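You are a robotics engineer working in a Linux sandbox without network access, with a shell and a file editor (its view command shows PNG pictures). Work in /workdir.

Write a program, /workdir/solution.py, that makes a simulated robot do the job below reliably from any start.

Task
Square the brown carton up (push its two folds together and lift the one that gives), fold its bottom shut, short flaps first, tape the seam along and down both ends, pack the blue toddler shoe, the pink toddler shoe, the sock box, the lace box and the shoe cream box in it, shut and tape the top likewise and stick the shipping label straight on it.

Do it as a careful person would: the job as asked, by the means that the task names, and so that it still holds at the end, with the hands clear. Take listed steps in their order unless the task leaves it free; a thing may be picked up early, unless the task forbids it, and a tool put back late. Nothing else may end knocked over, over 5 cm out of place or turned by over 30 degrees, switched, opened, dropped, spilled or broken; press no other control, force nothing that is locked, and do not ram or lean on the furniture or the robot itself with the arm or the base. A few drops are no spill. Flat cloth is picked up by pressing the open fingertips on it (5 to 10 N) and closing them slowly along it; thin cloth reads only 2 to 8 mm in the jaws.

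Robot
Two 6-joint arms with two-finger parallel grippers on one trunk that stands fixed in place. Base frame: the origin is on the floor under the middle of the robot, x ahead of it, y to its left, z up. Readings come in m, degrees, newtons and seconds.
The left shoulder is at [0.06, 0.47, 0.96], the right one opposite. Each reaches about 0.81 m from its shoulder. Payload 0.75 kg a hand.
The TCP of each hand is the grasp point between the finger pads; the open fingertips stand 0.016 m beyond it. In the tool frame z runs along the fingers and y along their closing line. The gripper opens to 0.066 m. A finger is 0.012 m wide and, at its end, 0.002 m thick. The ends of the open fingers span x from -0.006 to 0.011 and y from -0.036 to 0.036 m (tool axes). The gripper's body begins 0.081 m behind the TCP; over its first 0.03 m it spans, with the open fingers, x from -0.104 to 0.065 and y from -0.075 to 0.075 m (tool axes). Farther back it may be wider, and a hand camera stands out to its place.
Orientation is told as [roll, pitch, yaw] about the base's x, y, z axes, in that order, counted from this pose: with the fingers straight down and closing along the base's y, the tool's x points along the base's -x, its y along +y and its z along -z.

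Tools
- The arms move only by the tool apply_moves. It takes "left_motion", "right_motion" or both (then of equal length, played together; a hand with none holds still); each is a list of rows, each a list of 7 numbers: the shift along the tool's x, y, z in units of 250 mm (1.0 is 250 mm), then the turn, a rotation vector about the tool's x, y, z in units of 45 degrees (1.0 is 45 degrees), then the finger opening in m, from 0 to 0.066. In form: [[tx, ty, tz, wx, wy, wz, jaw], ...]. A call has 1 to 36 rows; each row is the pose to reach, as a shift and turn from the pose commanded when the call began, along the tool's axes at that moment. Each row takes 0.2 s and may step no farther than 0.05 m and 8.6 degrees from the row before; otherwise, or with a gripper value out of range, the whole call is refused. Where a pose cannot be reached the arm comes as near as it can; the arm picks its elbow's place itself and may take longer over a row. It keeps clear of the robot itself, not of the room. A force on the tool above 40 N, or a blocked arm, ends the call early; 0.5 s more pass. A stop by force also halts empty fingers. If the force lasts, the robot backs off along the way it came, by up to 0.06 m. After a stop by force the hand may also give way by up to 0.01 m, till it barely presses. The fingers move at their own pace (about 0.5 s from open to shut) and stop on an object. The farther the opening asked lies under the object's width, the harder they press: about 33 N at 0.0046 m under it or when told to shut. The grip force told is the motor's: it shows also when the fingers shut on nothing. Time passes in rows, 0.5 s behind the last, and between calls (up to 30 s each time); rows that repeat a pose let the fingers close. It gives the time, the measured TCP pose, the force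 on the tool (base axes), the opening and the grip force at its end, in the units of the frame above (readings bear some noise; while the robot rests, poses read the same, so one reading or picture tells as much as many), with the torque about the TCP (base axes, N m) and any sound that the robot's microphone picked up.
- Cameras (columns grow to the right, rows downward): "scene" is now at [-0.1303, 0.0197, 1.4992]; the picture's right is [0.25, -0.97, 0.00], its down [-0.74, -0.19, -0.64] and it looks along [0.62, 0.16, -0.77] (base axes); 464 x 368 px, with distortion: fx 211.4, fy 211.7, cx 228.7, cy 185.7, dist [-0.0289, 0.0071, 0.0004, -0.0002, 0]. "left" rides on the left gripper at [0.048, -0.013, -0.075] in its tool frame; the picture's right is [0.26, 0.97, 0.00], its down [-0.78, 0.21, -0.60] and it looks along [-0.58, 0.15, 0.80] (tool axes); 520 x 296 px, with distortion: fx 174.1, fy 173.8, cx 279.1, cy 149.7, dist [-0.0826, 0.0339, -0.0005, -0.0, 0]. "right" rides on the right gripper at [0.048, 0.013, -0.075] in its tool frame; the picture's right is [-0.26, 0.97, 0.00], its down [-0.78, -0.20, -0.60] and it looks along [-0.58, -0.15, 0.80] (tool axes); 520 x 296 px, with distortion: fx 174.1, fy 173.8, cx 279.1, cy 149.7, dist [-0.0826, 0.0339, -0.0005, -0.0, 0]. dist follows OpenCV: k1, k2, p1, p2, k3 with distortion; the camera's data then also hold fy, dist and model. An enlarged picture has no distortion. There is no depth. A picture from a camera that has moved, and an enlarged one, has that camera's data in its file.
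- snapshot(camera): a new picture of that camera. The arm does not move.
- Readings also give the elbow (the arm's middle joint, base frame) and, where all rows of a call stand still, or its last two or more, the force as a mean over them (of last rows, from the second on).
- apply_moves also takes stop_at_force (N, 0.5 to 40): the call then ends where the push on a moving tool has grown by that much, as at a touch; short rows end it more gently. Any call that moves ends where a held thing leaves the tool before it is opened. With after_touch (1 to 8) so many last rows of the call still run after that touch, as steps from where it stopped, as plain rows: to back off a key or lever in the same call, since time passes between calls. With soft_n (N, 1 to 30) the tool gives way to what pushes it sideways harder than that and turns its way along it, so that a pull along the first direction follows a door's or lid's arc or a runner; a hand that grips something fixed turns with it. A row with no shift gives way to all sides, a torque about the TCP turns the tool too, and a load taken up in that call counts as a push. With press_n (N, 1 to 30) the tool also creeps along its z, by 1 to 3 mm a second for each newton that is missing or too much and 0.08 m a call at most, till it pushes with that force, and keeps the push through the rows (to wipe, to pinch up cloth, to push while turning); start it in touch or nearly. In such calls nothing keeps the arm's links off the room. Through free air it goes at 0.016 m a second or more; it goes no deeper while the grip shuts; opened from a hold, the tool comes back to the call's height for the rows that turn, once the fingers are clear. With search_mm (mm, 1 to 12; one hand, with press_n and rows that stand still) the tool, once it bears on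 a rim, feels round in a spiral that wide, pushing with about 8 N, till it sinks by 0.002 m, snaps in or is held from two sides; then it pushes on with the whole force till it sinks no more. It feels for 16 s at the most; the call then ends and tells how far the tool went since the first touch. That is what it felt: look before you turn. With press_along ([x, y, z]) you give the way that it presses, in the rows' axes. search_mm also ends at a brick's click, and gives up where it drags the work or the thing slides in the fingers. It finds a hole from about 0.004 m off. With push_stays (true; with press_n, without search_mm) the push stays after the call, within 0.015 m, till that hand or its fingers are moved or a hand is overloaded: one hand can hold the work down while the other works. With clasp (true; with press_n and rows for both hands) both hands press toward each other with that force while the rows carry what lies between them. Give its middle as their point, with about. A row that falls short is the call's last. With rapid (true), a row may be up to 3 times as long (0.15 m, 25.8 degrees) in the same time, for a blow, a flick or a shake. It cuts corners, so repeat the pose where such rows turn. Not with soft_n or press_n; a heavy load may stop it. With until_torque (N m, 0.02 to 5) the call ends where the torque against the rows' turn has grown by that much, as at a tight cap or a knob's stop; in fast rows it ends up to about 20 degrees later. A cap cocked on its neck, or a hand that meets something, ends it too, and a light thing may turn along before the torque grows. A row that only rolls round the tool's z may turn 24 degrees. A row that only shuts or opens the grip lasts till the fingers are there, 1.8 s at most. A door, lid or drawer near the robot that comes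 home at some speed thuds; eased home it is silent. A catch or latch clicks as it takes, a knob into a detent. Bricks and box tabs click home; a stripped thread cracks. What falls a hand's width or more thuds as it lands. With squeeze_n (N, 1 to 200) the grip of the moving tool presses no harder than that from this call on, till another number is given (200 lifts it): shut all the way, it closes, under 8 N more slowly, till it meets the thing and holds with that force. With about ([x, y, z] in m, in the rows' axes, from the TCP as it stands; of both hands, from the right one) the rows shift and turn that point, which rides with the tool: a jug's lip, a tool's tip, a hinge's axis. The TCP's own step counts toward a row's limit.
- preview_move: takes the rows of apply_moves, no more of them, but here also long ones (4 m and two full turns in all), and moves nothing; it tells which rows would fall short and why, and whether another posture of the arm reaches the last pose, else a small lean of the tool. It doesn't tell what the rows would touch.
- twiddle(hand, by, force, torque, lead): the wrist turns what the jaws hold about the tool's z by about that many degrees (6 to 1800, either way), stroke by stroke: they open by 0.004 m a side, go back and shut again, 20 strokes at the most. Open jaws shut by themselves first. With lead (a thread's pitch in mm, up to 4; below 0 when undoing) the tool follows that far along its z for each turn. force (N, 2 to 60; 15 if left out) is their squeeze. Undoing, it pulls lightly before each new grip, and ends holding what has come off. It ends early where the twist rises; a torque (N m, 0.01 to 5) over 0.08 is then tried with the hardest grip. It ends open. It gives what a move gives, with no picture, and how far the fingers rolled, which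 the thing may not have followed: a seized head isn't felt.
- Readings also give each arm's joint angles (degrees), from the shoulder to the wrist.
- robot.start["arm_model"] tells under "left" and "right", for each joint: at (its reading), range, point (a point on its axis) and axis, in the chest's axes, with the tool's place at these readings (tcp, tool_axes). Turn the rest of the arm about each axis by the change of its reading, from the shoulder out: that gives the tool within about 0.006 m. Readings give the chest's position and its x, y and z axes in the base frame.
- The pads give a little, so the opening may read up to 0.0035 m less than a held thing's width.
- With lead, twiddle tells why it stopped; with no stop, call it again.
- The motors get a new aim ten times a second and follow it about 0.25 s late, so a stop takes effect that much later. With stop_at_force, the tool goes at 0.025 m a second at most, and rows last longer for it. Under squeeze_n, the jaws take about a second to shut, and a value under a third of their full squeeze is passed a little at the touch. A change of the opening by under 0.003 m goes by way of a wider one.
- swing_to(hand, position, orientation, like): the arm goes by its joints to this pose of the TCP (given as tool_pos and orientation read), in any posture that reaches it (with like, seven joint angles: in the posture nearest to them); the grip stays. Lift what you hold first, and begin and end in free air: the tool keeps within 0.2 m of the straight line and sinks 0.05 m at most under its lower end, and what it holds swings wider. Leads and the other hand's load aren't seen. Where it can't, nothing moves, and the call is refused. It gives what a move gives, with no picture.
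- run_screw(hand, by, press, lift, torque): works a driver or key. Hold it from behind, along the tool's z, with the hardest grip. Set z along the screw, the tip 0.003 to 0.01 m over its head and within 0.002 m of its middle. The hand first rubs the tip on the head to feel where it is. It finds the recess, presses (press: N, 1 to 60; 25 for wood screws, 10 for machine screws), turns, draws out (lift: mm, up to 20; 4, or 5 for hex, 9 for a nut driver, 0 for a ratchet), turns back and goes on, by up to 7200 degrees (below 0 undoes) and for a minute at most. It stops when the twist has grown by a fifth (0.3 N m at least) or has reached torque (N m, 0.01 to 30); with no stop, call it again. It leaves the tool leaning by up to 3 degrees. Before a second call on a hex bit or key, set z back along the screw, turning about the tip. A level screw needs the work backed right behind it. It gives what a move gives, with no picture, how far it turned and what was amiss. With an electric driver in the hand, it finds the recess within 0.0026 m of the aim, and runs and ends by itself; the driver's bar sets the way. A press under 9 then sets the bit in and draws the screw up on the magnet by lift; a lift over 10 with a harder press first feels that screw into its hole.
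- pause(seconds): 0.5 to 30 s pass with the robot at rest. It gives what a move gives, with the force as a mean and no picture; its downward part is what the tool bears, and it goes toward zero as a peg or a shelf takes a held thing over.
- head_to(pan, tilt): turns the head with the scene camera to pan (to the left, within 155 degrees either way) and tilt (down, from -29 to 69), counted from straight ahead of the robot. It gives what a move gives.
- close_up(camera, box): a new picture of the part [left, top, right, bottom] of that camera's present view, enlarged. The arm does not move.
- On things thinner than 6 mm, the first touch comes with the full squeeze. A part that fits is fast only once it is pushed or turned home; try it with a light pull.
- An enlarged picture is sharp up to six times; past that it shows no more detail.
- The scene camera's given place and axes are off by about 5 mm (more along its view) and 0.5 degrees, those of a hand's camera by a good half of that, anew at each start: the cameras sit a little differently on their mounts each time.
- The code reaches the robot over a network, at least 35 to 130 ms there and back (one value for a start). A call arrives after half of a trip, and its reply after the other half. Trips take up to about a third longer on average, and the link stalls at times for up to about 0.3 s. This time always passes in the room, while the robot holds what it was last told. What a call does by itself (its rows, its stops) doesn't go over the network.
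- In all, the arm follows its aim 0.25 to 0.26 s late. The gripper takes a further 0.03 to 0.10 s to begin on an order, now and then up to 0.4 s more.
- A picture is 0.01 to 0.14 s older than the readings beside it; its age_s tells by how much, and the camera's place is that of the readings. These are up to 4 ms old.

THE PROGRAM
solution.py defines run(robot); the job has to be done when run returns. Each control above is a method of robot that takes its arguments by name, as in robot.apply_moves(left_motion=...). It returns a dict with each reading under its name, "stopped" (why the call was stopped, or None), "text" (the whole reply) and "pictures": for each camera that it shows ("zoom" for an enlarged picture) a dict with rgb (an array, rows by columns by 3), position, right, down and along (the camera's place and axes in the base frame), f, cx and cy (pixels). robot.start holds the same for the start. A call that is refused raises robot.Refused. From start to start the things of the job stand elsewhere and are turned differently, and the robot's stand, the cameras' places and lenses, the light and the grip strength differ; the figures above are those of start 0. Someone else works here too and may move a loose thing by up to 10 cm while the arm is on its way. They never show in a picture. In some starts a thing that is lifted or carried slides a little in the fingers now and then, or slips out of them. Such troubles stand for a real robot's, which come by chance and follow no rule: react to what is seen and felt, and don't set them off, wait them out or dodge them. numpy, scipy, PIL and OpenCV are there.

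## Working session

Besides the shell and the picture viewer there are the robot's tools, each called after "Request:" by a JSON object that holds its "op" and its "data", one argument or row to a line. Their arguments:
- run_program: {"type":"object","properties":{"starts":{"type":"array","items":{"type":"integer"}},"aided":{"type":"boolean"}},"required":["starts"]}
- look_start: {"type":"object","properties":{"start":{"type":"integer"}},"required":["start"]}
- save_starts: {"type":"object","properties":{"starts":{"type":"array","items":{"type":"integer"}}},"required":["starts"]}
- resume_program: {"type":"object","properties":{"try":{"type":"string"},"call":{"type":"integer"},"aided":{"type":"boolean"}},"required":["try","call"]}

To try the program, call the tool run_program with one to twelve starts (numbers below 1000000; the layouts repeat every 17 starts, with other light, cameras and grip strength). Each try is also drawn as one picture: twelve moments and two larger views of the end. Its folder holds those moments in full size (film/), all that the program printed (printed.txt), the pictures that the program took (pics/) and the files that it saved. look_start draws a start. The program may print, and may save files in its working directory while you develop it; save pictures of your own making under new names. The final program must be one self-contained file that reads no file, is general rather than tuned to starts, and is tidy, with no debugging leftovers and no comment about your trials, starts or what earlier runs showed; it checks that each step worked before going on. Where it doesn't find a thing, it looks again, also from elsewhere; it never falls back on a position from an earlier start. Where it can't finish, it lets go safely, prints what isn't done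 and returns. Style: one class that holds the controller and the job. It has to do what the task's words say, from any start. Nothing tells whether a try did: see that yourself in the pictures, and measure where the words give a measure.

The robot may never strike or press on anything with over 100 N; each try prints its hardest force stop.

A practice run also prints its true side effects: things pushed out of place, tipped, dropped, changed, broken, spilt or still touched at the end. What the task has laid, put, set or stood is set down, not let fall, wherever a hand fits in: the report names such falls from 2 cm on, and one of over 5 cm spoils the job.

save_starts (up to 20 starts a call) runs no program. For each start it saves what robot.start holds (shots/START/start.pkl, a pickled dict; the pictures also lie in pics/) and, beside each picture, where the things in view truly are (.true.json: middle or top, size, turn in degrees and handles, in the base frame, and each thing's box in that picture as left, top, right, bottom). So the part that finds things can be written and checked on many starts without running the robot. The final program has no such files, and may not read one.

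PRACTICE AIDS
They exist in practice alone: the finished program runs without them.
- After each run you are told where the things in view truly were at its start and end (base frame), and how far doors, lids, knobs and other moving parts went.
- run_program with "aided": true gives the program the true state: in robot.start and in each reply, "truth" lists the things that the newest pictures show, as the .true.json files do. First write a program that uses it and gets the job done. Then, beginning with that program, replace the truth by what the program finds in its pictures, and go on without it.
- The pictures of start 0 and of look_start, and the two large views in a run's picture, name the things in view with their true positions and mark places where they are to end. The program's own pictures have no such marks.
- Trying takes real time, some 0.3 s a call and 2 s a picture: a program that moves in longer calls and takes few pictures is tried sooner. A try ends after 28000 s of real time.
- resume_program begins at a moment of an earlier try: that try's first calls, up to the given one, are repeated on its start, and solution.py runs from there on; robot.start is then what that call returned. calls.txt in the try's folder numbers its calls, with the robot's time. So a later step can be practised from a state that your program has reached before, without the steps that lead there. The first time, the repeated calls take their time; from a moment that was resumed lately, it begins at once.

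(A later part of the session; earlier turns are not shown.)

```bash
cd /workdir && sed -n 1,420p base.py
```

```text
import re
from collections import namedtuple
from itertools import product

import cv2
import numpy as np
from scipy.optimize import least_squares, minimize
from scipy.spatial.transform import Rotation as Rot

X, Y, Z = np.eye(3)
DOWN = np.diag([-1.0, 1.0, -1.0])
HANDS = ("left", "right")
SIDE = {"left": 1, "right": -1}
LIMITS = np.array([[-175, 175], [-104, 70], [2, 178], [-175, 175], [-105, 126], [-175, 175.0]])
STIFFNESS = np.array([72, 300, 250, 70, 110, 20.0])
FRICTION = np.array([0.27, 0.52, 0.52, 0.22, 0.15, 0.38])
SAG = np.array([0, 2.2, 1.8, 5.7, 4.8, 0])
FINGERTIP = np.array([0.0025, 0, 0.016])
TABLE = 0.74
DECK = 0.183, 0.835  # front edge and height of the robot's own deck
SHOULDER = {hand: np.array([0.06, 0.47 * g, 0.96]) for hand, g in SIDE.items()}
# Points on the open hand in tool axes: fingers, rail, hand camera, the housing opposite and the wrist.
HAND = np.array([[x, s * y, z] for s in (1, -1) for x, y, z in (
    (-6, 35, 16), (11, 35, 16), (-13, 42, -6), (15, 42, -6), (-20, 49, -28), (19, 49, -28), (-26, 56, -50), (22, 56, -50),
    (30, 75, -72), (0, 75, -72), (-30, 75, -72), (30, 25, -72), (-30, 25, -72), (60, 22, -64), (60, 22, -85),
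    (-105, 22, -90), (35, 30, -150), (35, 30, -200))]) / 1000

# Where a hand is to be, how wide its jaws are, and the force with which it pushes there.
Pose = namedtuple("Pose", "p axes jaw push twist", defaults=(None, 0 * X, 0 * X))
# A thing's reference point and axes.
Place = namedtuple("Place", "p axes")
# A picture with its camera's place, axes, focal length and centre, and the kind of each pixel.
View = namedtuple("View", "rgb p axes f centre kinds", defaults=(None,))


def vec(*a):
    return np.array(a, float)


def unit(v):
    return np.asarray(v, float) / np.linalg.norm(v)


def turn(axis, degrees):
    return cv2.Rodrigues(unit(axis) * np.radians(degrees))[0]


def angle_between(a, b):
    return np.degrees(np.arccos(np.clip(((a * b).sum() - 1) / 2, -1, 1)))


def cs(degrees):
    return np.cos(np.radians(degrees)), np.sin(np.radians(degrees))


def frame(along, closing):
    """Tool axes with the fingers along one direction, closing as nearly as can be along another."""
    z = unit(along)
    y = unit(closing - z * (closing @ z))
    return np.column_stack([np.cross(y, z), y, z])


def aimed(heading, pitch):
    """Tool axes with the fingers pointing to a heading and down by a pitch, closing level."""
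    return turn(Z, heading) @ turn(Y, pitch - 90) @ DOWN


def tip(point, axes, jaw=None, push=0 * X):
    """The tool pose that puts the fingertips' middle at a point."""
    return Pose(point - 0.016 * axes[:, 2], axes, jaw, push)


def within(place, *point):
    return place.p + place.axes @ point


def forward(hand, q):
    """Tool place, tool axes and each joint's (point, axis) at these joint angles."""
    g = SIDE[hand]
    p, axes, joints = SHOULDER[hand], np.eye(3), []
    links = (0 * X, vec(0.06, 0, 0.3), 0.2 * X, 0.1 * X, 0.1 * X, 0.1 * X)
    for a, axis, link in zip(q - vec(0, 0, 90, 0, 0, 0), (-g * Z, Y, Y, -g * X, Y, -g * X), links):
        joints.append((p, axes @ axis))
        axes = axes @ turn(axis, a)
        p = p + axes @ link
    return p, axes @ turn(Y, -90) @ DOWN, joints


def inverse(hand, p, axes):
    """The two wrist postures that reach a tool pose; none if it is too far."""
    g = SIDE[hand]
    w = p - 0.2 * axes[:, 2] - SHOULDER[hand]
    d = np.linalg.norm(w)
    if not 0.05 < d < 0.604:
        return []
    waist = np.degrees(np.arctan2(w[1], w[0]))
    upper = np.degrees(np.arccos(w[2] / d) - np.arccos((0.0036 + d * d) / (0.6119 * d)))
    fore = upper + 90 - np.degrees(np.arccos((0.1836 - d * d) / 0.18356))
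    wrist = (turn(Z, waist) @ turn(Y, fore)).T @ axes @ DOWN @ turn(Y, 90)
    pitch = np.degrees(np.arccos(np.clip(wrist[0, 0], -1, 1)))
    return [vec(-g * waist, upper - 11.31, fore + 101.31 - upper,
                -g * np.degrees(np.arctan2(s * wrist[1, 0], -s * wrist[2, 0])), s * pitch,
                -g * np.degrees(np.arctan2(s * wrist[0, 1], s * wrist[0, 2]))) for s in (1, -1)]


def margin(q):
    return min((q - LIMITS[:, 0]).min(), (LIMITS[:, 1] - q).min())


def nearest(hand, p, axes, q):
    """The posture for a tool pose that follows on from q, or None."""
    return min(inverse(hand, p, axes), key=lambda s: np.abs(s - q).sum(), default=None)


def eased(hand, pose, pivot=0.016 * Z, most=15):
    """The pose, leaned toward the shoulder about a point of the tool as far as its reach asks for."""
    shoulder, point = SHOULDER[hand], pose.p + pose.axes @ pivot
    for _ in range(2 * most):
        wrist = pose.p - 0.2 * pose.axes[:, 2]
        if np.linalg.norm(wrist - shoulder) < 0.595 and inverse(hand, pose.p, pose.axes)[0][1] < 64:
            break
        axes = turn(np.cross(wrist - point, shoulder - point), 0.5) @ pose.axes
        pose = pose._replace(p=point - axes @ pivot, axes=axes)
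    return pose


def reaching(hand, pose, bend=0):
    """The least twisted posture for a pose, with the wrist bent down (1) or up (-1) if asked; or None."""
    postures = [q for q in inverse(hand, pose.p, pose.axes) if margin(q) > 3 and q[4] * bend >= 0]
    return min(postures, key=lambda q: abs(q[3]) + 0.3 * abs(q[5]), default=None)


def lowest(hand, q):
    p, axes, _ = forward(hand, q)
    return p[2] + (HAND @ axes[2]).min()


def arched(hand, start, end):
    """Nine postures from start to end, with the shoulder raised where the hand would sag."""
    way = np.linspace(start, end, 9)
    for q, height in zip(way[1:-1], np.linspace(lowest(hand, start), lowest(hand, end), 9)[1:]):
        while lowest(hand, q) < height and q[1] > -90:
            q[1] -= 1
    return way


def rows_needed(hand, start, end):
    """How many rows an even turn of the joints from one posture to another takes."""
    pieces = 1 + int(np.abs(end - start).max() / 15)
    tools = [forward(hand, q) for q in np.linspace(start, end, pieces + 1)]
    return int(np.ceil(pieces * max(max(1, np.linalg.norm(b[0] - a[0]) / 0.032, angle_between(a[1], b[1]) / 6.1)
                                    for a, b in zip(tools, tools[1:]))))


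def between(a, b, t):
    """The pose a share t of the straight way from a to b."""
    return Pose(a.p + t * (b.p - a.p), a.axes @ (Rot.from_matrix(a.axes.T @ b.axes) ** t).as_matrix(),
                a.jaw if b.jaw is None else b.jaw, a.push + t * (b.push - a.push), a.twist + t * (b.twist - a.twist))


def lag(hand, q, sense, pose):
    """How far the soft joints, rubbing in this sense, stay behind their orders under this pose's push."""
    p, axes, joints = forward(hand, q)
    lever = vec(*[np.cross(p - 0.12 * axes[:, 2] - point, axis)[2] for point, axis in joints])
    torque = vec(*[axis @ (np.cross(p - point, pose.push) + pose.twist) for point, axis in joints])
    return sense * FRICTION - SAG * lever + np.degrees(torque / STIFFNESS)


def as_view(picture):
    axes = Rot.from_matrix(np.column_stack([picture[k] for k in ("right", "down", "along")])).as_matrix()
    return View(picture["rgb"], vec(*picture["position"]), axes, picture["f"], vec(picture["cx"], picture["cy"]))


def project(view, points):
    local = (points - view.p) @ view.axes
    return view.centre + view.f * local[..., :2] / local[..., 2:]


def at_height(view, pixels, z):
    """Where the rays through these pixels reach a height."""
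    rays = np.insert((pixels - view.centre) / view.f, 2, 1, axis=-1) @ view.axes.T
    return view.p + rays * (z - view.p[2]) / rays[..., 2:]


def remounted(view, error):
    """The view of a camera that sits off by this shift (mm) and turn (degrees)."""
    return view._replace(p=view.p + view.axes @ error[:3] / 1000,
                         axes=view.axes @ Rot.from_rotvec(error[3:], degrees=True).as_matrix())


def opened(mask, size):
    """A mask without the parts that are thinner than size."""
    return cv2.morphologyEx(mask.astype(np.uint8), cv2.MORPH_OPEN, np.ones((size, size))) > 0


def blobs(mask):
    """The pixels of each connected part of a mask, the largest first."""
    count, labels = cv2.connectedComponents(mask.astype(np.uint8))
    order = 1 + np.argsort(-np.bincount(labels.ravel(), minlength=count)[1:])
    return [np.argwhere(labels == i)[:, ::-1] for i in order[:12]]


# Kinds of pixel: ranges of hue, saturation and brightness against the bench. Later ones go first.
KINDS = {
    "hidden": (0, 0, 0, 0, 0, 0), "other": (0, 360, 0, 1, 0, 2), "bench": (0, 360, 0, 0.2, 0.55, 2), "white": (0, 360, 0, 0.2, 1.12, 2),
    "dark": (0, 360, 0, 1, 0, 0.55), "violet": (200, 360, 0.15, 1, 0.25, 2), "blue": (185, 215, 0.15, 0.6, 0.85, 2),
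    "pink": (335, 380, 0.15, 0.5, 0.8, 2), "brown": (22, 46, 0.16, 1, 0.2, 2), "tape": (24, 42, 0.54, 1, 0.2, 2),
    "red": (350, 371, 0.48, 1, 0.3, 2), "orange": (11, 25, 0.5, 1, 0.4, 2), "yellow": (44, 68, 0.3, 1, 0.5, 2),
    "green": (110, 157, 0.3, 1, 0.25, 2)}
# A convex piece of a thing: the kinds of pixel that speak for it, those that say nothing, and its weight.
Part = namedtuple("Part", "corners fitting neutral weight", defaults=("dark", 1))


def kinds(rgb, bench):
    ceiling = min(1.15, 253 / bench.max())
    relative = cv2.GaussianBlur(np.minimum(rgb / bench, ceiling).astype(np.float32), None, 0.6)
    hue, saturation, value = cv2.split(cv2.cvtColor(relative, cv2.COLOR_RGB2HSV))
    value = np.maximum(value, (rgb / bench).mean(axis=2))
    found = np.zeros(hue.shape, np.uint8)
    for i, (h0, h1, s0, s1, v0, v1) in enumerate(KINDS.values()):
        found[((hue - h0) % 360 <= h1 - h0) & (saturation >= s0) & (saturation <= s1) & (value >= v0) & (value <= v1)] = i
    return found


def uncovered(view, joints):
    """The pixels of a scene view that the robot's deck, forearms and the bodies of its hands leave free."""
    free = (at_height(view, np.indices(view.rgb.shape[1::-1]).T, DECK[1])[..., 0] > DECK[0]).astype(np.uint8, order="C")
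    for hand, q in joints.items():
        p, axes, pivots = forward(hand, q)
        pieces = [p + block(*spans) @ axes.T for spans in (
            ([-0.035, 0.03], [-0.075, 0.075], [-0.092, -0.072]), ([-0.105, 0], [-0.022, 0.022], [-0.135, -0.09]),
            ([-0.035, 0.035], [-0.03, 0.03], [-0.22, -0.07]))]
        pieces.append(np.vstack([pivots[i][0] + block(*[[-0.025, 0.025]] * 3) for i in (2, 4)]))
        for piece in pieces:
            cv2.fillConvexPoly(free, cv2.convexHull(project(view, piece).clip(-3e4, 3e4).astype(np.int32)), 0)
    return free > 0


def sorted_out(view, bench, shown):
    """The view with the kinds of its shown pixels, judged against the bench as this very picture shows it."""
    pale = view.rgb[among("bench white")[kinds(view.rgb, bench)] & shown]
    own = np.median(pale, axis=0) if len(pale) > 20000 else bench
    return view._replace(kinds=shown * kinds(view.rgb, own * np.sqrt(bench.sum() / own.sum())))


def among(names):
    return np.array([kind in names for kind in KINDS])


def block(xs, ys, zs):
    return np.array(list(product(xs, ys, zs)), float)


def drum(x, y, rx, ry, zs):
    return np.array([(x + rx * c, y + ry * s, z) for c, s in map(cs, range(0, 360, 20)) for z in zs])


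def tally(view, parts, place):
    """For each part, drawn over the ones before it, how many pixels of each kind it covers."""
    outlines = [project(view, place.p + part.corners @ place.axes.T) for part in parts]
    every, size = np.vstack(outlines), view.kinds.shape[::-1]
    low = np.clip(every.min(axis=0), 0, np.subtract(size, 1)).astype(int)
    high = np.clip(every.max(axis=0) + 2, low + 1, size).astype(int)
    seen = view.kinds[low[1]:high[1], low[0]:high[0]]
    drawn = np.zeros(seen.shape, np.uint8)
    for i, outline in enumerate(outlines):
        cv2.fillConvexPoly(drawn, cv2.convexHull((16 * (outline - low)).clip(-1e5, 1e5).astype(np.int32)), i + 1, shift=4)
    return cv2.calcHist([drawn, seen.copy()], [0, 1], None, [len(parts), len(KINDS)], [1, len(parts) + 1, 0, len(KINDS)])


def worth(parts):
    return np.array([p.weight * (2.0 * among(p.fitting) + (among(p.neutral + " hidden") & ~among(p.fitting)) - 1) for p in parts])


def fit(view, model, guesses, doubt=0):
    """The numbers for which model(numbers), parts and their place, fits best; a step of 1 is a small change."""
    values = worth(model(guesses[0])[0])

    def score(x):
        return (tally(view, *model(x)) * values).sum() - np.sum(doubt * x * x)

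    def climb(x):
        for step in (8, 3):
            x = minimize(lambda x: -score(x), x, method="Nelder-Mead", options=dict(
                initial_simplex=x + step * np.eye(len(x) + 1, len(x)), xatol=0.2, fatol=50, maxfev=120 * len(x))).x
        return x

    return max(map(climb, sorted(guesses, key=score)[-4:]), key=score)


def likeness(view, parts, place):
    """Of the weighted pixels that the parts cover, the shares that speak for them and against them."""
    counts, values = tally(view, parts, place), worth(parts)
    whole = 1 + counts.sum(axis=1) @ [part.weight for part in parts]
    return (counts * values.clip(0)).sum() / whole, (counts * (-values).clip(0)).sum() / whole


def nudged(place, x):
    """A place shifted on the bench by x[0], x[1] millimetres and turned by x[2] half degrees."""
    return Place(place.p + vec(x[0], x[1], 0) / 1000, turn(Z, x[2] / 2) @ place.axes)


def shoe(colour):
    sole = np.vstack([drum(-0.05, 0, 0.029, 0.02, [0]), drum(0.026, 0, 0.048, 0.029, [0.002])])
    welt, collar = sole * (0.95, 0.85, 1) + 0.023 * Z, drum(-0.046, 0, 0.028, 0.015, [0.076, 0.079])
    vamp = np.vstack([drum(-0.016, 0, 0.002, 0.007, [0.073]), drum(0.047, 0, 0.02, 0.012, [0.037])])
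    return Thing(colour, [
        Part(np.vstack([drum(0, 0, 0.105, 0.05, [0]), drum(-0.04, 0, 0.055, 0.035, [0.09])]), "bench white", "brown", 0.5),
        Part(sole, "dark violet red", "brown"),
        Part(np.vstack([sole + 0.008 * Z, sole + 0.023 * Z]), "white bench", "blue", 0.5),
        Part(np.vstack([welt, vamp]), "dark violet", "white blue"),
        Part(np.vstack([welt[:18], collar]), "dark violet", "white blue pink"),
        Part(collar, colour, "white bench violet", 5),
        Part(drum(-0.046, 0, 0.019, 0.008, [0.079]), "white", "bench " + colour, 1.5)],
        [block([-0.08, 0.08], [-0.03, 0.03], [0, 0.04]), block([-0.08, 0.025], [-0.02, 0.02], [0, 0.083])])


def packet(colour, length, width, height):
    body = block([-length / 2, length / 2], [-width / 2, width / 2], [0, height])
    return Thing(colour, [Part(body, colour, "dark brown tape red other white"),
                          Part(body[1::2] * (0.8, 0.8, 1), colour, " ".join(KINDS))], [body])


def carton(legs, rack, flaps):
    """A carton racked off square by some degrees, its upper flaps folded by these angles, its lower ones open or shut."""
    across, along = turn(Z, rack) @ X * (0.085 + 0.0035 * cs(rack)[0]), (0.1255 + 0.003 * cs(rack)[0]) * Y
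    corners = [along - across, along + across, across - along, -across - along]
    pieces = [[corner - depth * Z for corner in corners for depth in (0.001, 0.196 if legs else 0.114)]]
    for a, b, angle, hinge in zip(corners, corners[1:] + corners[:1], flaps, (-0.005, -0.001) * 2):
        flap = turn(a - b, -angle) @ Z * 0.084
        pieces.append([end + hinge * Z + out for end in (a, b) for out in (0, flap)])
    return [Part(np.array(piece), "brown tape", "dark violet orange other yellow") for piece in pieces]


def lying(fold, rack):
    """The place of a carton that lies on a long wall, bottom to the robot, from that of its left fold."""
    c, s = cs(rack)
    return Place(within(fold, -0.0573, 0.085 * s - 0.127, 0.002 + 0.0865 * c), fold.axes @ turn(Y, -90))


def gap(points, place, body):
    """How far the nearest of some points keeps off a block that stands at a place."""
    local = (points - place.p) @ place.axes
    return np.maximum(body[0] - local, local - body[-1]).max(axis=1).min()


def footprint(place, body, rim=0):
    spans = [np.linspace(body[0, i] - rim, body[-1, i] + rim, 9) for i in (0, 1)]
    return place.p + block(*spans, [0]) @ place.axes.T


# What to look for: a telling colour, the parts, the blocks that it fills, the height of its place, the width of a
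# close-up, the area where it can be and how far it can be turned. A good's x runs along its length.
Thing = namedtuple("Thing", "colour parts bodies height field area turned",
                   defaults=((), TABLE, 0.3, ((0.15, -0.75), (0.68, 0.3)), 180))
GOODS = {"blue shoe": shoe("blue"), "pink shoe": shoe("pink"), "sock box": packet("orange", 0.08, 0.048, 0.032),
         "lace box": packet("yellow", 0.07, 0.04, 0.024), "shoe cream box": packet("green", 0.06, 0.042, 0.034)}
FLAT = [Part(block([-0.139, 0.139], [-0.422, 0], [0.004, 0.011]), "brown", "dark violet other yellow")]
LABEL = [Part(block([-0.057, 0.057], [-0.038, 0.038], [0]), "white", "bench", 3)]
FEEDER = [Part(block([-0.05, 0.1], [-0.08, 0.08], [-0.075, 0]), "bench white", "brown", 0.5),
          Part(block([-0.033, 0.085], [-0.06, 0.06], [-0.075, 0]), "dark violet", "")] + LABEL
GUN = [Part(np.vstack([drum(0.141, -0.05, 0.012, 0.012, [-0.024, 0.024]), block([0.082], [0.036], [-0.024, 0.024])]),
            "tape", "dark brown violet bench", 0),
       Part(drum(0.035, 0.011, 0.054, 0.054, [-0.024, 0.024]), "tape", "dark brown red orange violet"),
       Part(drum(0.035, 0.011, 0.037, 0.037, [0.026]), "red", "dark orange violet"),
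       Part(block([-0.153, -0.033], [-0.03, -0.006], [-0.016, 0.016]), "red", "dark orange pink violet")]
THINGS = {**GOODS,
          "flat carton": Thing("brown", FLAT, field=0.7, area=((0.2, -0.2), (0.65, 0.55)), turned=60),
          "tape gun": Thing("red", GUN, height=0.769, field=0.45, area=((0.15, 0.2), (0.75, 0.85))),
          "label": Thing("white", FEEDER, height=0.815, area=((0.45, 0.1), (0.9, 0.6)), turned=70)}
# Where the carton stands while its bottom is taped, while it is packed and while its top is taped.
UPENDED = Place(vec(0.35, 0.085, 0.938), turn(Z, -44))
PACKING = Place(vec(0.355, 0.02, 0.855), turn(Z, -31))
CLOSING = Place(vec(0.405, 0.075, 0.855), turn(Z, -37))
# The tape gun's axes run to its nose, toward its roll and out of the side that lies up.
GUN_GRIP = vec(-0.05, -0.018, -0.012)
GUN_ROLLER = vec(0.141, -0.05, 0)
GUN_SLANT = turn(Y, -41) @ turn(Z, 180) @ DOWN
GUN_WEIGHT = 3.5 * Z


def intrusion(name, place, rooms):
    """How far a good at a place reaches into any of some blocks at their places."""
    points = np.vstack([footprint(place, body) + body[-1, 2] * Z for body in GOODS[name].bodies])
    return -min(gap(points, *room) for room in rooms)


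def bench_colour(view):
    u, v = project(view, block(np.arange(0.3, 0.6, 0.01), np.arange(-0.25, 0.55, 0.01), [TABLE])).astype(int).T
    colours = view.rgb[v, u] + 1.0
    return np.median(colours[colours[:, 2] >= np.percentile(colours[:, 2], 60)], axis=0)


def follow(view, parts, place):
    """The place near a known one where the parts fit best."""
    return nudged(place, fit(view, lambda x: (parts, nudged(place, x)), [np.zeros(3)]))


def search(view, thing, area):
    """The best place for a thing, tried about the pixels of its colour within an area of the bench; or None."""
    mark = [part for part in thing.parts if part.fitting == thing.colour][0].corners.mean(axis=0)
    points = at_height(view, np.argwhere(among(thing.colour)[view.kinds])[:, ::-1], thing.height + mark[2])
    points = points[((points[:, :2] > area[0]) & (points[:, :2] < area[1])).all(axis=1)]
    if len(points) < 8:
        return None
    chance, origin = np.random.default_rng(0), Place(thing.height * Z, np.eye(3))
    guesses = [np.r_[1000 * (point - turn(Z, yaw) @ mark)[:2] + chance.normal(0, 10, 2), 2 * yaw]
               for point, yaw in zip(chance.choice(points, 2500), thing.turned * chance.uniform(-1, 1, 2500))]
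    return nudged(origin, fit(view, lambda x: (thing.parts, nudged(origin, x)), guesses))


def convincing(view, parts, place, least=0.08):
    agreeing, against = likeness(view, parts, place)
    return agreeing > least and against < 0.6 * agreeing


def heading(place):
    return np.degrees(np.arctan2(place.axes[1, 0], place.axes[0, 0]))
```

```bash
cd /workdir && sed -n 420,830p base.py
```

```text
def close(a, b, distance, degrees):
    """Whether two places lie within a distance, with their lengths in line within some degrees."""
    return np.linalg.norm(a.p - b.p) < distance and abs((heading(a) - heading(b) + 90) % 180 - 90) < degrees


def partway(a, b, t):
    return Place(*between(Pose(*a), Pose(*b), t)[:2])


def together(steps):
    """Each hand's way, from a list of the poses of both."""
    return {h: [step[h] for step in steps] for h in steps[0]}


def demand(condition, complaint):
    if not condition:
        raise RuntimeError(complaint)


class Packer:
    def __init__(self, robot):
        self.robot = robot
        self.reading = robot.start
        self.offset = {h: np.zeros(6) for h in HANDS}
        self.mount = np.zeros(6)
        self.scene = as_view(robot.start["pictures"]["scene"])
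        self.sent = {h: self.as_read(h) for h in HANDS}
        self.aim = {h: Pose(*self.measured(h), 0.066) for h in HANDS}
        self.sense = {h: np.zeros(6) for h in HANDS}
        self.drift = {h: np.zeros(6) for h in HANDS}
        self.bench = self.box = self.held = self.gun_home = None
        self.floor = {h: 0.002 for h in HANDS}
        self.places = {}

    # ---- arms ----

    def call(self, name, **arguments):
        reply = getattr(self.robot, name)(**arguments)
        if "left_tool_pos" in reply:
            self.reading = reply
        return reply

    def as_read(self, hand):
        axes = Rot.from_euler("xyz", self.reading[hand + "_orientation"], degrees=True).as_matrix()
        return np.array(self.reading[hand + "_tool_pos"]), axes @ DOWN

    def joints(self, hand):
        return np.delete(self.reading[hand + "_joint angles"], 2) + self.offset[hand]

    def measured(self, hand):
        return forward(hand, self.joints(hand))[:2]

    def force(self, hand):
        return np.array(self.reading[hand + "_wrist_force"])

    def width(self, hand):
        return self.reading[hand + "_gripper_width"]

    def order(self, hand, q, sense, pose):
        """The tool pose to ask for so that the joints truly come to rest at q."""
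        return forward(hand, q - self.offset[hand] - self.drift[hand] + lag(hand, q, sense, pose))[:2]

    def settle(self, *hands):
        """Let hands that touch nothing come to rest, and learn how far off their aim they do."""
        self.call("pause", seconds=0.6)
        for h in hands:
            miss = self.joints(h) - self.posture(h)
            if np.abs(miss).max() < 5:
                self.drift[h] = self.drift[h] + 0.7 * miss

    def posture(self, hand):
        """The joint angles that the hand is aimed at."""
        q = nearest(hand, *self.aim[hand][:2], self.joints(hand))
        return self.joints(hand) if q is None else q

    def swing(self, bend=0, **poses):
        """Take hands by their joints to poses in free air."""
        poses = {h: eased(h, pose) for h, pose in poses.items()}
        ends = {h: reaching(h, pose, bend) for h, pose in poses.items()}
        demand(all(q is not None for q in ends.values()), "a place is out of the arm's reach")
        for _ in range(3):
            reason = self.play({h: [(between(self.aim[h], pose, i / 8), q)
                                    for i, q in enumerate(arched(h, self.posture(h), ends[h]))] for h, pose in poses.items()})
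            if not reason or self.reading["stopped"]:
                break
        demand(not reason, reason)
        self.settle(*poses)

    def move(self, left=None, right=None, step=0.025, spin=6.0, hold=0, **options):
        """Take one or both hands along straight lines through their poses."""
        corners = {h: w if isinstance(w, list) else [w] for h, w in zip(HANDS, (left, right)) if w is not None}
        ways = {h: [(self.aim[h], self.posture(h))] for h in corners}
        for i in range(max(map(len, corners.values()))):
            legs = {h: (ways[h][-1][0], w[min(i, len(w) - 1)]) for h, w in corners.items()}
            count = max(max(np.linalg.norm(b.p - a.p) / step, angle_between(a.axes, b.axes) / spin,
                            np.linalg.norm(b.push - a.push) / 3) for a, b in legs.values())
            for h, (a, b) in legs.items():
                for t in np.linspace(0, 1, int(count) + 2)[1:]:
                    pose = eased(h, between(a, b, t))
                    q = nearest(h, pose.p, pose.axes, ways[h][-1][1])
                    demand(q is not None and margin(q) > 3, f"the {h} arm cannot follow its way {pose.p} {q}")
                    ways[h].append((pose, q))
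        reason = self.play({h: way + way[-1:] * hold for h, way in ways.items()}, **options)
        demand(not reason or "stop_at_force" in options, reason)

    def play(self, ways, **options):
        """Run through lists of (pose, joint angles) together, in rows that are short enough."""
        orders, sense = {h: [] for h in ways}, dict(self.sense)
        for i in range(1, len(next(iter(ways.values())))):
            count = max(rows_needed(h, way[i - 1][1], way[i][1]) for h, way in ways.items())
            for h, way in ways.items():
                (a, qa), (b, qb) = way[i - 1:i + 1]
                for t in np.arange(1, count + 1) / count:
                    pose, sense[h] = between(a, b, t), np.clip(sense[h] + (qb - qa) / count / 0.15, -1, 1)
                    orders[h].append((pose, self.order(h, qa + t * (qb - qa), sense[h], pose), sense[h]))
        return self.send(orders, **options)

    def send(self, orders, **options):
        """Give the arms their orders, passing over slight shortfalls; tell why the motion was cut short, if it was."""
        def row(hand, pose, order):
            p, axes = self.sent[hand]
            turned = Rot.from_matrix(axes.T @ order[1]).as_rotvec(degrees=True)
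            return np.r_[axes.T @ (order[0] - p) / 0.25, turned / 45, pose.jaw].tolist()

        while any(orders.values()):
            reply = self.call("apply_moves", **{h + "_motion": [row(h, *o[:2]) for o in orders[h][:36]] for h in orders}, **options)
            if reply["stopped"]:
                for h in HANDS:
                    self.aim[h], self.sent[h] = Pose(*self.measured(h), self.aim[h].jaw), self.as_read(h)
                return reply["stopped"]
            short = {key.split()[0]: text for key, text in reply.items() if "out of reach" in key}
            done = min((int(re.search(r"\d+", text)[0]) for text in short.values()), default=36)
            for h in orders:
                (self.aim[h], self.sent[h], self.sense[h]), orders[h] = orders[h][:done][-1], orders[h][done:]
            for h in short:
                self.sent[h] = self.order(h, self.joints(h), self.sense[h], self.aim[h])
                self.aim[h] = Pose(*self.measured(h), *self.aim[h][2:])
            for h, text in short.items():
                step = row(h, *orders[h][0][:2]) if orders[h] else np.zeros(6)
                if not re.search(r"short by 0\.00", text) or np.linalg.norm(step[:3]) > 0.19 or np.linalg.norm(step[3:6]) > 0.185:
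                    return f"the {h} hand falls short in {text}"
        return None

    def grip(self, hand, jaw, **options):
        self.move(**{hand: self.aim[hand]._replace(jaw=jaw)}, **options)

    def shifted(self, hand, shift, **changes):
        return self.aim[hand]._replace(p=self.aim[hand].p + shift, **changes)

    def park(self, *hands):
        """Raise the hands out of the camera's view of the bench."""
        self.swing(**{h: Pose(vec(0.32, 0.4 * SIDE[h], 1.24), aimed(-15 * SIDE[h], 50)) for h in hands})

    # ---- camera ----

    def look(self, point, width, camera="scene"):
        """A close-up of a field that wide around a point, by the scene camera or that on a hand."""
        def placed(picture):
            view = as_view(picture)
            if camera == "scene":
                return remounted(view, self.mount)
            (read, read_axes), (p, axes) = self.as_read(camera), self.measured(camera)
            return view._replace(p=p + axes @ read_axes.T @ (view.p - read), axes=axes @ read_axes.T @ view.axes)

        whole = self.scene if camera == "scene" else placed(self.call("snapshot", camera=camera)["pictures"][camera])
        size = vec(*whole.rgb.shape[1::-1])
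        half = size / 2 * min(1, width * whole.f / ((point - whole.p) @ whole.axes[:, 2]) / (1.26 * size[1]))
        middle = np.clip(project(whole, point), half, size - half)
        box = np.r_[middle - half, middle + half].round().astype(int).tolist()
        view = placed(self.call("close_up", camera=camera, box=box)["pictures"]["zoom"])
        if self.bench is None:
            return view
        if camera == "scene":
            return sorted_out(view, self.bench, uncovered(view, {h: self.joints(h) for h in HANDS}))
        paleness = view.rgb.min(axis=2)
        return sorted_out(view, np.median(view.rgb[paleness >= np.percentile(paleness, 65)], axis=0) + 1, True)

    def fingertip(self, hand):
        """A close-up of the shut fingers and the pixel of their tip."""
        p, axes = self.measured(hand)
        view = self.look(p, 0.22)
        root, end = project(view, p + vec(0 * X, FINGERTIP * Z) @ axes.T)
        grey = cv2.medianBlur(view.rgb.max(axis=2), 3)
        near = cv2.circle(np.zeros_like(grey), end.astype(int), 90, 1, -1) > 0
        finger = blobs(opened(near & (grey <= np.percentile(grey[near], [2, 75]).mean()), 5))[0]
        reach = finger @ unit(end - root)
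        last = reach > reach.max() - 12
        return view, finger[last].mean(axis=0) + (reach.max() - reach[last].mean()) * unit(end - root)

    def show_fingertips(self, hand, room):
        """Show the shut fingers to the camera over plain parts of the bench, in many postures."""
        grey = cv2.GaussianBlur(np.log(room.rgb.max(axis=2) + 5.0), None, 0.8)
        plain = (np.hypot(*np.gradient(grey)) < 0.07) & (grey > np.percentile(grey, 90) - 0.45)
        clearance = cv2.distanceTransform(plain.astype(np.uint8), cv2.DIST_L2, 3)
        chance, g, sightings = np.random.default_rng(0), SIDE[hand], []
        low, high = vec(0.25, -0.2, 0.88, -30, 20, -50), vec(0.55, 0.42, 1.12, 150, 105, 50)
        for draw in low + (high - low) * chance.beta(0.5, 0.5, (20000, 6)):
            p, axes = draw[:3] * (1, g, 1), aimed(-g * draw[3], draw[4]) @ turn(Z, draw[5])
            u, v = project(room, p + axes @ FINGERTIP).astype(int)
            ground = at_height(room, vec(u, v), TABLE)
            if ground[0] > 0.66 or abs(ground[1]) > 0.6 or clearance[v, u] < 8 or unit(p - room.p) @ axes[:, 2] > 0.7:
                continue
            q = reaching(hand, Pose(p, axes))
            if q is None or lowest(hand, q) < 0.86 or abs(q[4]) < 15 or g * (p - 0.2 * axes[:, 2])[1] > 0.48:
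                continue
            try:
                self.swing(**{hand: Pose(p, axes, 0)})
                sightings.append((hand, self.joints(hand), *self.fingertip(hand)))
            except IndexError:
                continue
            if len(sightings) == 24:
                break
        self.park(hand)
        return sightings

    def calibrate(self):
        """Find how the camera is mounted and how far each joint's reading is off."""
        self.park(*HANDS)
        self.call("head_to", pan=3, tilt=50)
        self.scene = as_view(self.call("snapshot", camera="scene")["pictures"]["scene"])
        room = self.look(vec(0.4, 0, TABLE), 9)
        sightings = [s for hand in HANDS for s in self.show_fingertips(hand, room)]

        def unpack(x):
            return x[:6], {"left": np.r_[x[6:11], 0], "right": np.r_[x[11:16], 0]}, FINGERTIP + x[16:] / 1000

        def misses(x):
            mount, offset, fingertip = unpack(x)
            errors = [x / np.r_[5, 5, 8, [0.5] * 3, [1.5, 1, 1, 3, 3] * 2, [2] * 3]]
            for hand, q, view, pixel in sightings:
                p, axes, _ = forward(hand, q + offset[hand])
                seen = project(remounted(view, mount), p + axes @ fingertip)
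                errors.append((seen - pixel) * 1000 * np.linalg.norm(p - view.p) / view.f)
            return np.concatenate(errors)

        rough = least_squares(misses, np.zeros(19), loss="soft_l1")
        self.mount, self.offset, _ = unpack(least_squares(misses, rough.x, loss="cauchy", f_scale=2).x)
        self.scene, self.bench = remounted(self.scene, self.mount), bench_colour(room)
        self.aim = {h: Pose(*self.measured(h), self.aim[h].jaw) for h in HANDS}

    # ---- finding ----

    def outlooks(self, name):
        """Ways to look for a thing: where it was last, at its part of the bench, and from the hands above that."""
        (near, right), (far, left) = THINGS[name].area
        idle = [h for h in HANDS if not self.aim[h].push.any()]
        if name in self.places:
            yield self.places[name].p, THINGS[name].field + 0.2, "scene"
            self.park(*idle)
        for width in (0.8, 0.5):
            for y in np.linspace(right + width / 3, left - width / 3, int(2 * (left - right) / width) + 1):
                yield vec((near + far) / 2, y, TABLE), width, "scene"
        for y in np.clip(np.linspace(right, left, 5)[[2, 1, 3]], -0.5, 0.45):
            hand = HANDS[int(y < 0)]
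            if hand in idle:
                self.swing(**{hand: Pose(vec(0.3, y, 1.06), aimed(0, 110), 0.066)})
                yield vec(0.3, y, TABLE), 9, hand
                self.park(hand)

    def find(self, name):
        thing = THINGS[name]
        for point, width, camera in self.outlooks(name):
            place = search(self.look(point, width, camera), thing, thing.area)
            if place:
                middle = within(place, *thing.parts[-1].corners.mean(axis=0)) if thing.field > 0.5 else place.p
                view = self.look(middle, thing.field, camera)
                place = search(view, thing, middle[:2] + thing.field * vec([-0.3], [0.3]))
                if place and convincing(view, thing.parts, place):
                    if camera in HANDS:
                        self.park(camera)
                    self.places[name] = place
                    return place
        raise RuntimeError(f"the {name} is nowhere to be seen")

    def find_tube(self):
        """The left fold of the lying carton, and by how much it is racked."""
        last = self.places["flat carton"]
        view = self.look(within(last, 0, -0.17, 0.06), 0.75)

        def model(x):
            return carton(True, x[3], [0] * 4), lying(nudged(last, x), x[3])

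        x = fit(view, model, [vec(0, y, 0, rack) for y in (-50, 0, 50) for rack in (-85, -60, -40, -10)])
        demand(convincing(view, *model(x)), "the carton is not where it was laid")
        self.places["flat carton"] = nudged(last, x)
        return nudged(last, x), x[3]

    def find_box(self, folded):
        """Look where the standing carton has got to; its upper flaps should be folded by about these angles."""
        last, legs = self.box, self.box.p[2] > 0.9
        view = self.look(last.p - 0.04 * Z, 0.6)

        def model(x):
            return carton(legs, (-2 if legs else 2) + x[3] / 2, 2 * x[4:] + folded), nudged(last, x)

        guesses = [np.r_[shift, np.zeros(5)] for shift in block(*[[-50, 0, 50]] * 3)]
        x = fit(view, model, guesses, np.r_[0, 0, 0, 1 + np.mean(folded), np.ones(4)])
        agreeing, against = likeness(view, *model(x))
        demand(agreeing > 0.4 and against < 0.15, "the carton does not stand as it should")
        self.box = nudged(last, x)
        return self.box

    def approach(self, hand, name, go_to):
        """Bring a hand up to a thing by go_to(place), again if it has been moved meanwhile; tell where it lies."""
        unmoved = False
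        for _ in range(4):
            last, thing = self.places[name], THINGS[name]
            go_to(last)
            self.settle(hand)
            view = self.look(last.p, thing.field, hand)
            place = follow(view, thing.parts, last)
            self.note_glance(name, view, place)
            if convincing(view, thing.parts, place, 0.25) and close(place, last, 0.015, 9):
                return partway(last, place, 0.5)
            if unmoved:
                return last
            self.move(**{hand: self.shifted(hand, 0.1 * Z)})
            self.park(hand)
            unmoved = close(self.find(name), last, 0.01, 6)
        raise RuntimeError(f"the {name} does not stay in place")

    # ---- goods ----

    def clearance(self, points, name):
        """How far points keep off the deck and off all goods on the bench but one."""
        return min([np.maximum(points[:, 0] - DECK[0], points[:, 2] - DECK[1]).min() - 0.012] +
                   [gap(points, place, body) for other, place in self.places.items() if other != name
                    for body in THINGS[other].bodies])

    def holding(self, name, place, hold, up=0, jaw=None):
        """The right hand's pose on a good, for a hold of (heading, pitch, roll) in the good's axes."""
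        point = vec(-0.02, 0, 0.018) if name.endswith("shoe") else vec(-0.008 * cs(hold[0])[0], 0, 0.008)
        point[2] += up + 0.025 * abs(cs(hold[2])[1])
        return tip(within(place, *point), place.axes @ turn(X, hold[2]) @ aimed(*hold[:2]), jaw)

    def awkwardness(self, name, place, hold):
        """How far a hold is from the one that suits packing, with a surcharge for a tight fit; inf out of reach."""
        pose = self.holding(name, place, hold)
        low, high = (reaching("right", self.holding(name, place, hold, up)) for up in (0, 0.14))
        if low is None or high is None or np.abs(low - high).max() > 60 or min(margin(low), margin(high), low[4]) < 9:
            return np.inf
        tight = max(0, 0.008 - self.clearance(pose.p + HAND @ pose.axes.T, name))
        return abs(hold[1] - (92 if name.endswith("shoe") else 70)) + 1.3 * abs(hold[2]) + 2500 * tight

    def best_hold(self, name, place):
        holds = product((0, 180), range(50, 125, 10), range(-30, 31, 10))
        cost, hold = min((self.awkwardness(name, place, h) + name.endswith("shoe") * h[0] / 7, h) for h in holds)
        demand(cost < np.inf, f"the {name} is out of reach")
        return cost, hold

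    def pick(self, name):
        def go_to(place):
            hold = self.best_hold(name, place)[1]
            self.swing(right=self.holding(name, place, hold, 0.14, 0.066))
            self.move(right=self.holding(name, place, hold, 0.085))

        place = self.approach("right", name, go_to)
        hold = self.best_hold(name, self.places[name])[1]
        self.move(right=self.holding(name, place, hold), step=0.012)
        self.grip("right", 0)
        self.move(right=self.holding(name, place, hold, 0.13), step=0.015)
        demand(self.width("right") > 0.015, f"the {name} is not in the fingers")
        return hold

    def work_room(self):
        """The blocks of bench that the carton and the hands need before the goods are packed."""
        flats = [partway(self.places["flat carton"], self.opening_place(), t) for t in (0, 0.5, 1)]
        needs = block([-0.15, 0.15], [-0.44, 0.3], [-1, 1]), block([-0.09, 0.09], [-0.55, 0], [-1, 1])
        return [*product(flats, needs), (self.racking_place(), block([-0.16, 0.16], [-0.29, 0.3], [-1, 1])),
                (PACKING, block([-0.11, 0.11], [-0.15, 0.15], [-1, 1])),
                (PACKING, block([-0.05, 0.05], [-0.25, 0], [-0.06, 1]))]

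    def free_place(self, name, hold):
        """A bare place on the bench, out of the way, where a good can be set down and taken again."""
        view, body, rooms = self.look(vec(0.42, -0.3, TABLE), 0.9), GOODS[name].bodies[0], self.work_room()
        bare = among("bench white")[view.kinds].astype(np.uint8)
        for other in GOODS.keys() & self.places.keys():
            outline = np.vstack([footprint(self.places[other], b, 0.012) + z * Z for b in GOODS[other].bodies for z in b[:2, 2]])
            cv2.fillConvexPoly(bare, cv2.convexHull(project(view, outline).astype(np.int32)), 1)
        bare, choices = np.pad(~opened(bare == 0, 7), (0, 1)), []
        for x, y, yaw in np.random.default_rng(0).uniform((0.26, -0.55, -180), (0.6, 0, 180), (4000, 3)):
            place = Place(vec(x, y, TABLE), turn(Z, yaw))
            rim = footprint(place, body, 0.015)
            u, v = np.clip(project(view, rim), -1, view.kinds.shape[::-1]).astype(int).T
            if bare[v, u].all() and rim[:, 0].max() < 0.64 and intrusion(name, place, rooms) < -0.012:
                room = min(0.05, self.clearance(footprint(place, body) + 0.02 * Z, name))
                again = (hold[0] * name.endswith("box"), 90 if name.endswith("shoe") else 70, 0)
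                cost = self.awkwardness(name, place, (*hold[:2], 0)) + self.awkwardness(name, place, again)
                choices.append((cost + 300 * (room < 0.015) - 400 * room - 60 * np.linalg.norm(place.p - PACKING.p), place))
        cost, place = min(choices, key=lambda choice: choice[0], default=(np.inf, None))
        demand(cost < np.inf, f"there is no room for the {name}")
        return place

    def put_aside(self, name):
        goal = self.free_place(name, self.best_hold(name, self.places[name])[1])
        hold = (*self.pick(name)[:2], 0)
        self.swing(right=self.holding(name, goal, hold, 0.13))
        self.move(right=self.holding(name, goal, hold, 0.002), step=0.012)
        self.grip("right", 0.066)
        self.move(right=self.holding(name, goal, hold, 0.13))
        self.places[name] = goal
        self.park("right")

    def make_room(self):
        self.gun_home = self.find("tape gun")
        for _ in range(9):
            self.find("flat carton")
            crowding = [name for name in GOODS if intrusion(name, self.find(name), self.work_room()) > 0]
            if not crowding:
                return
```

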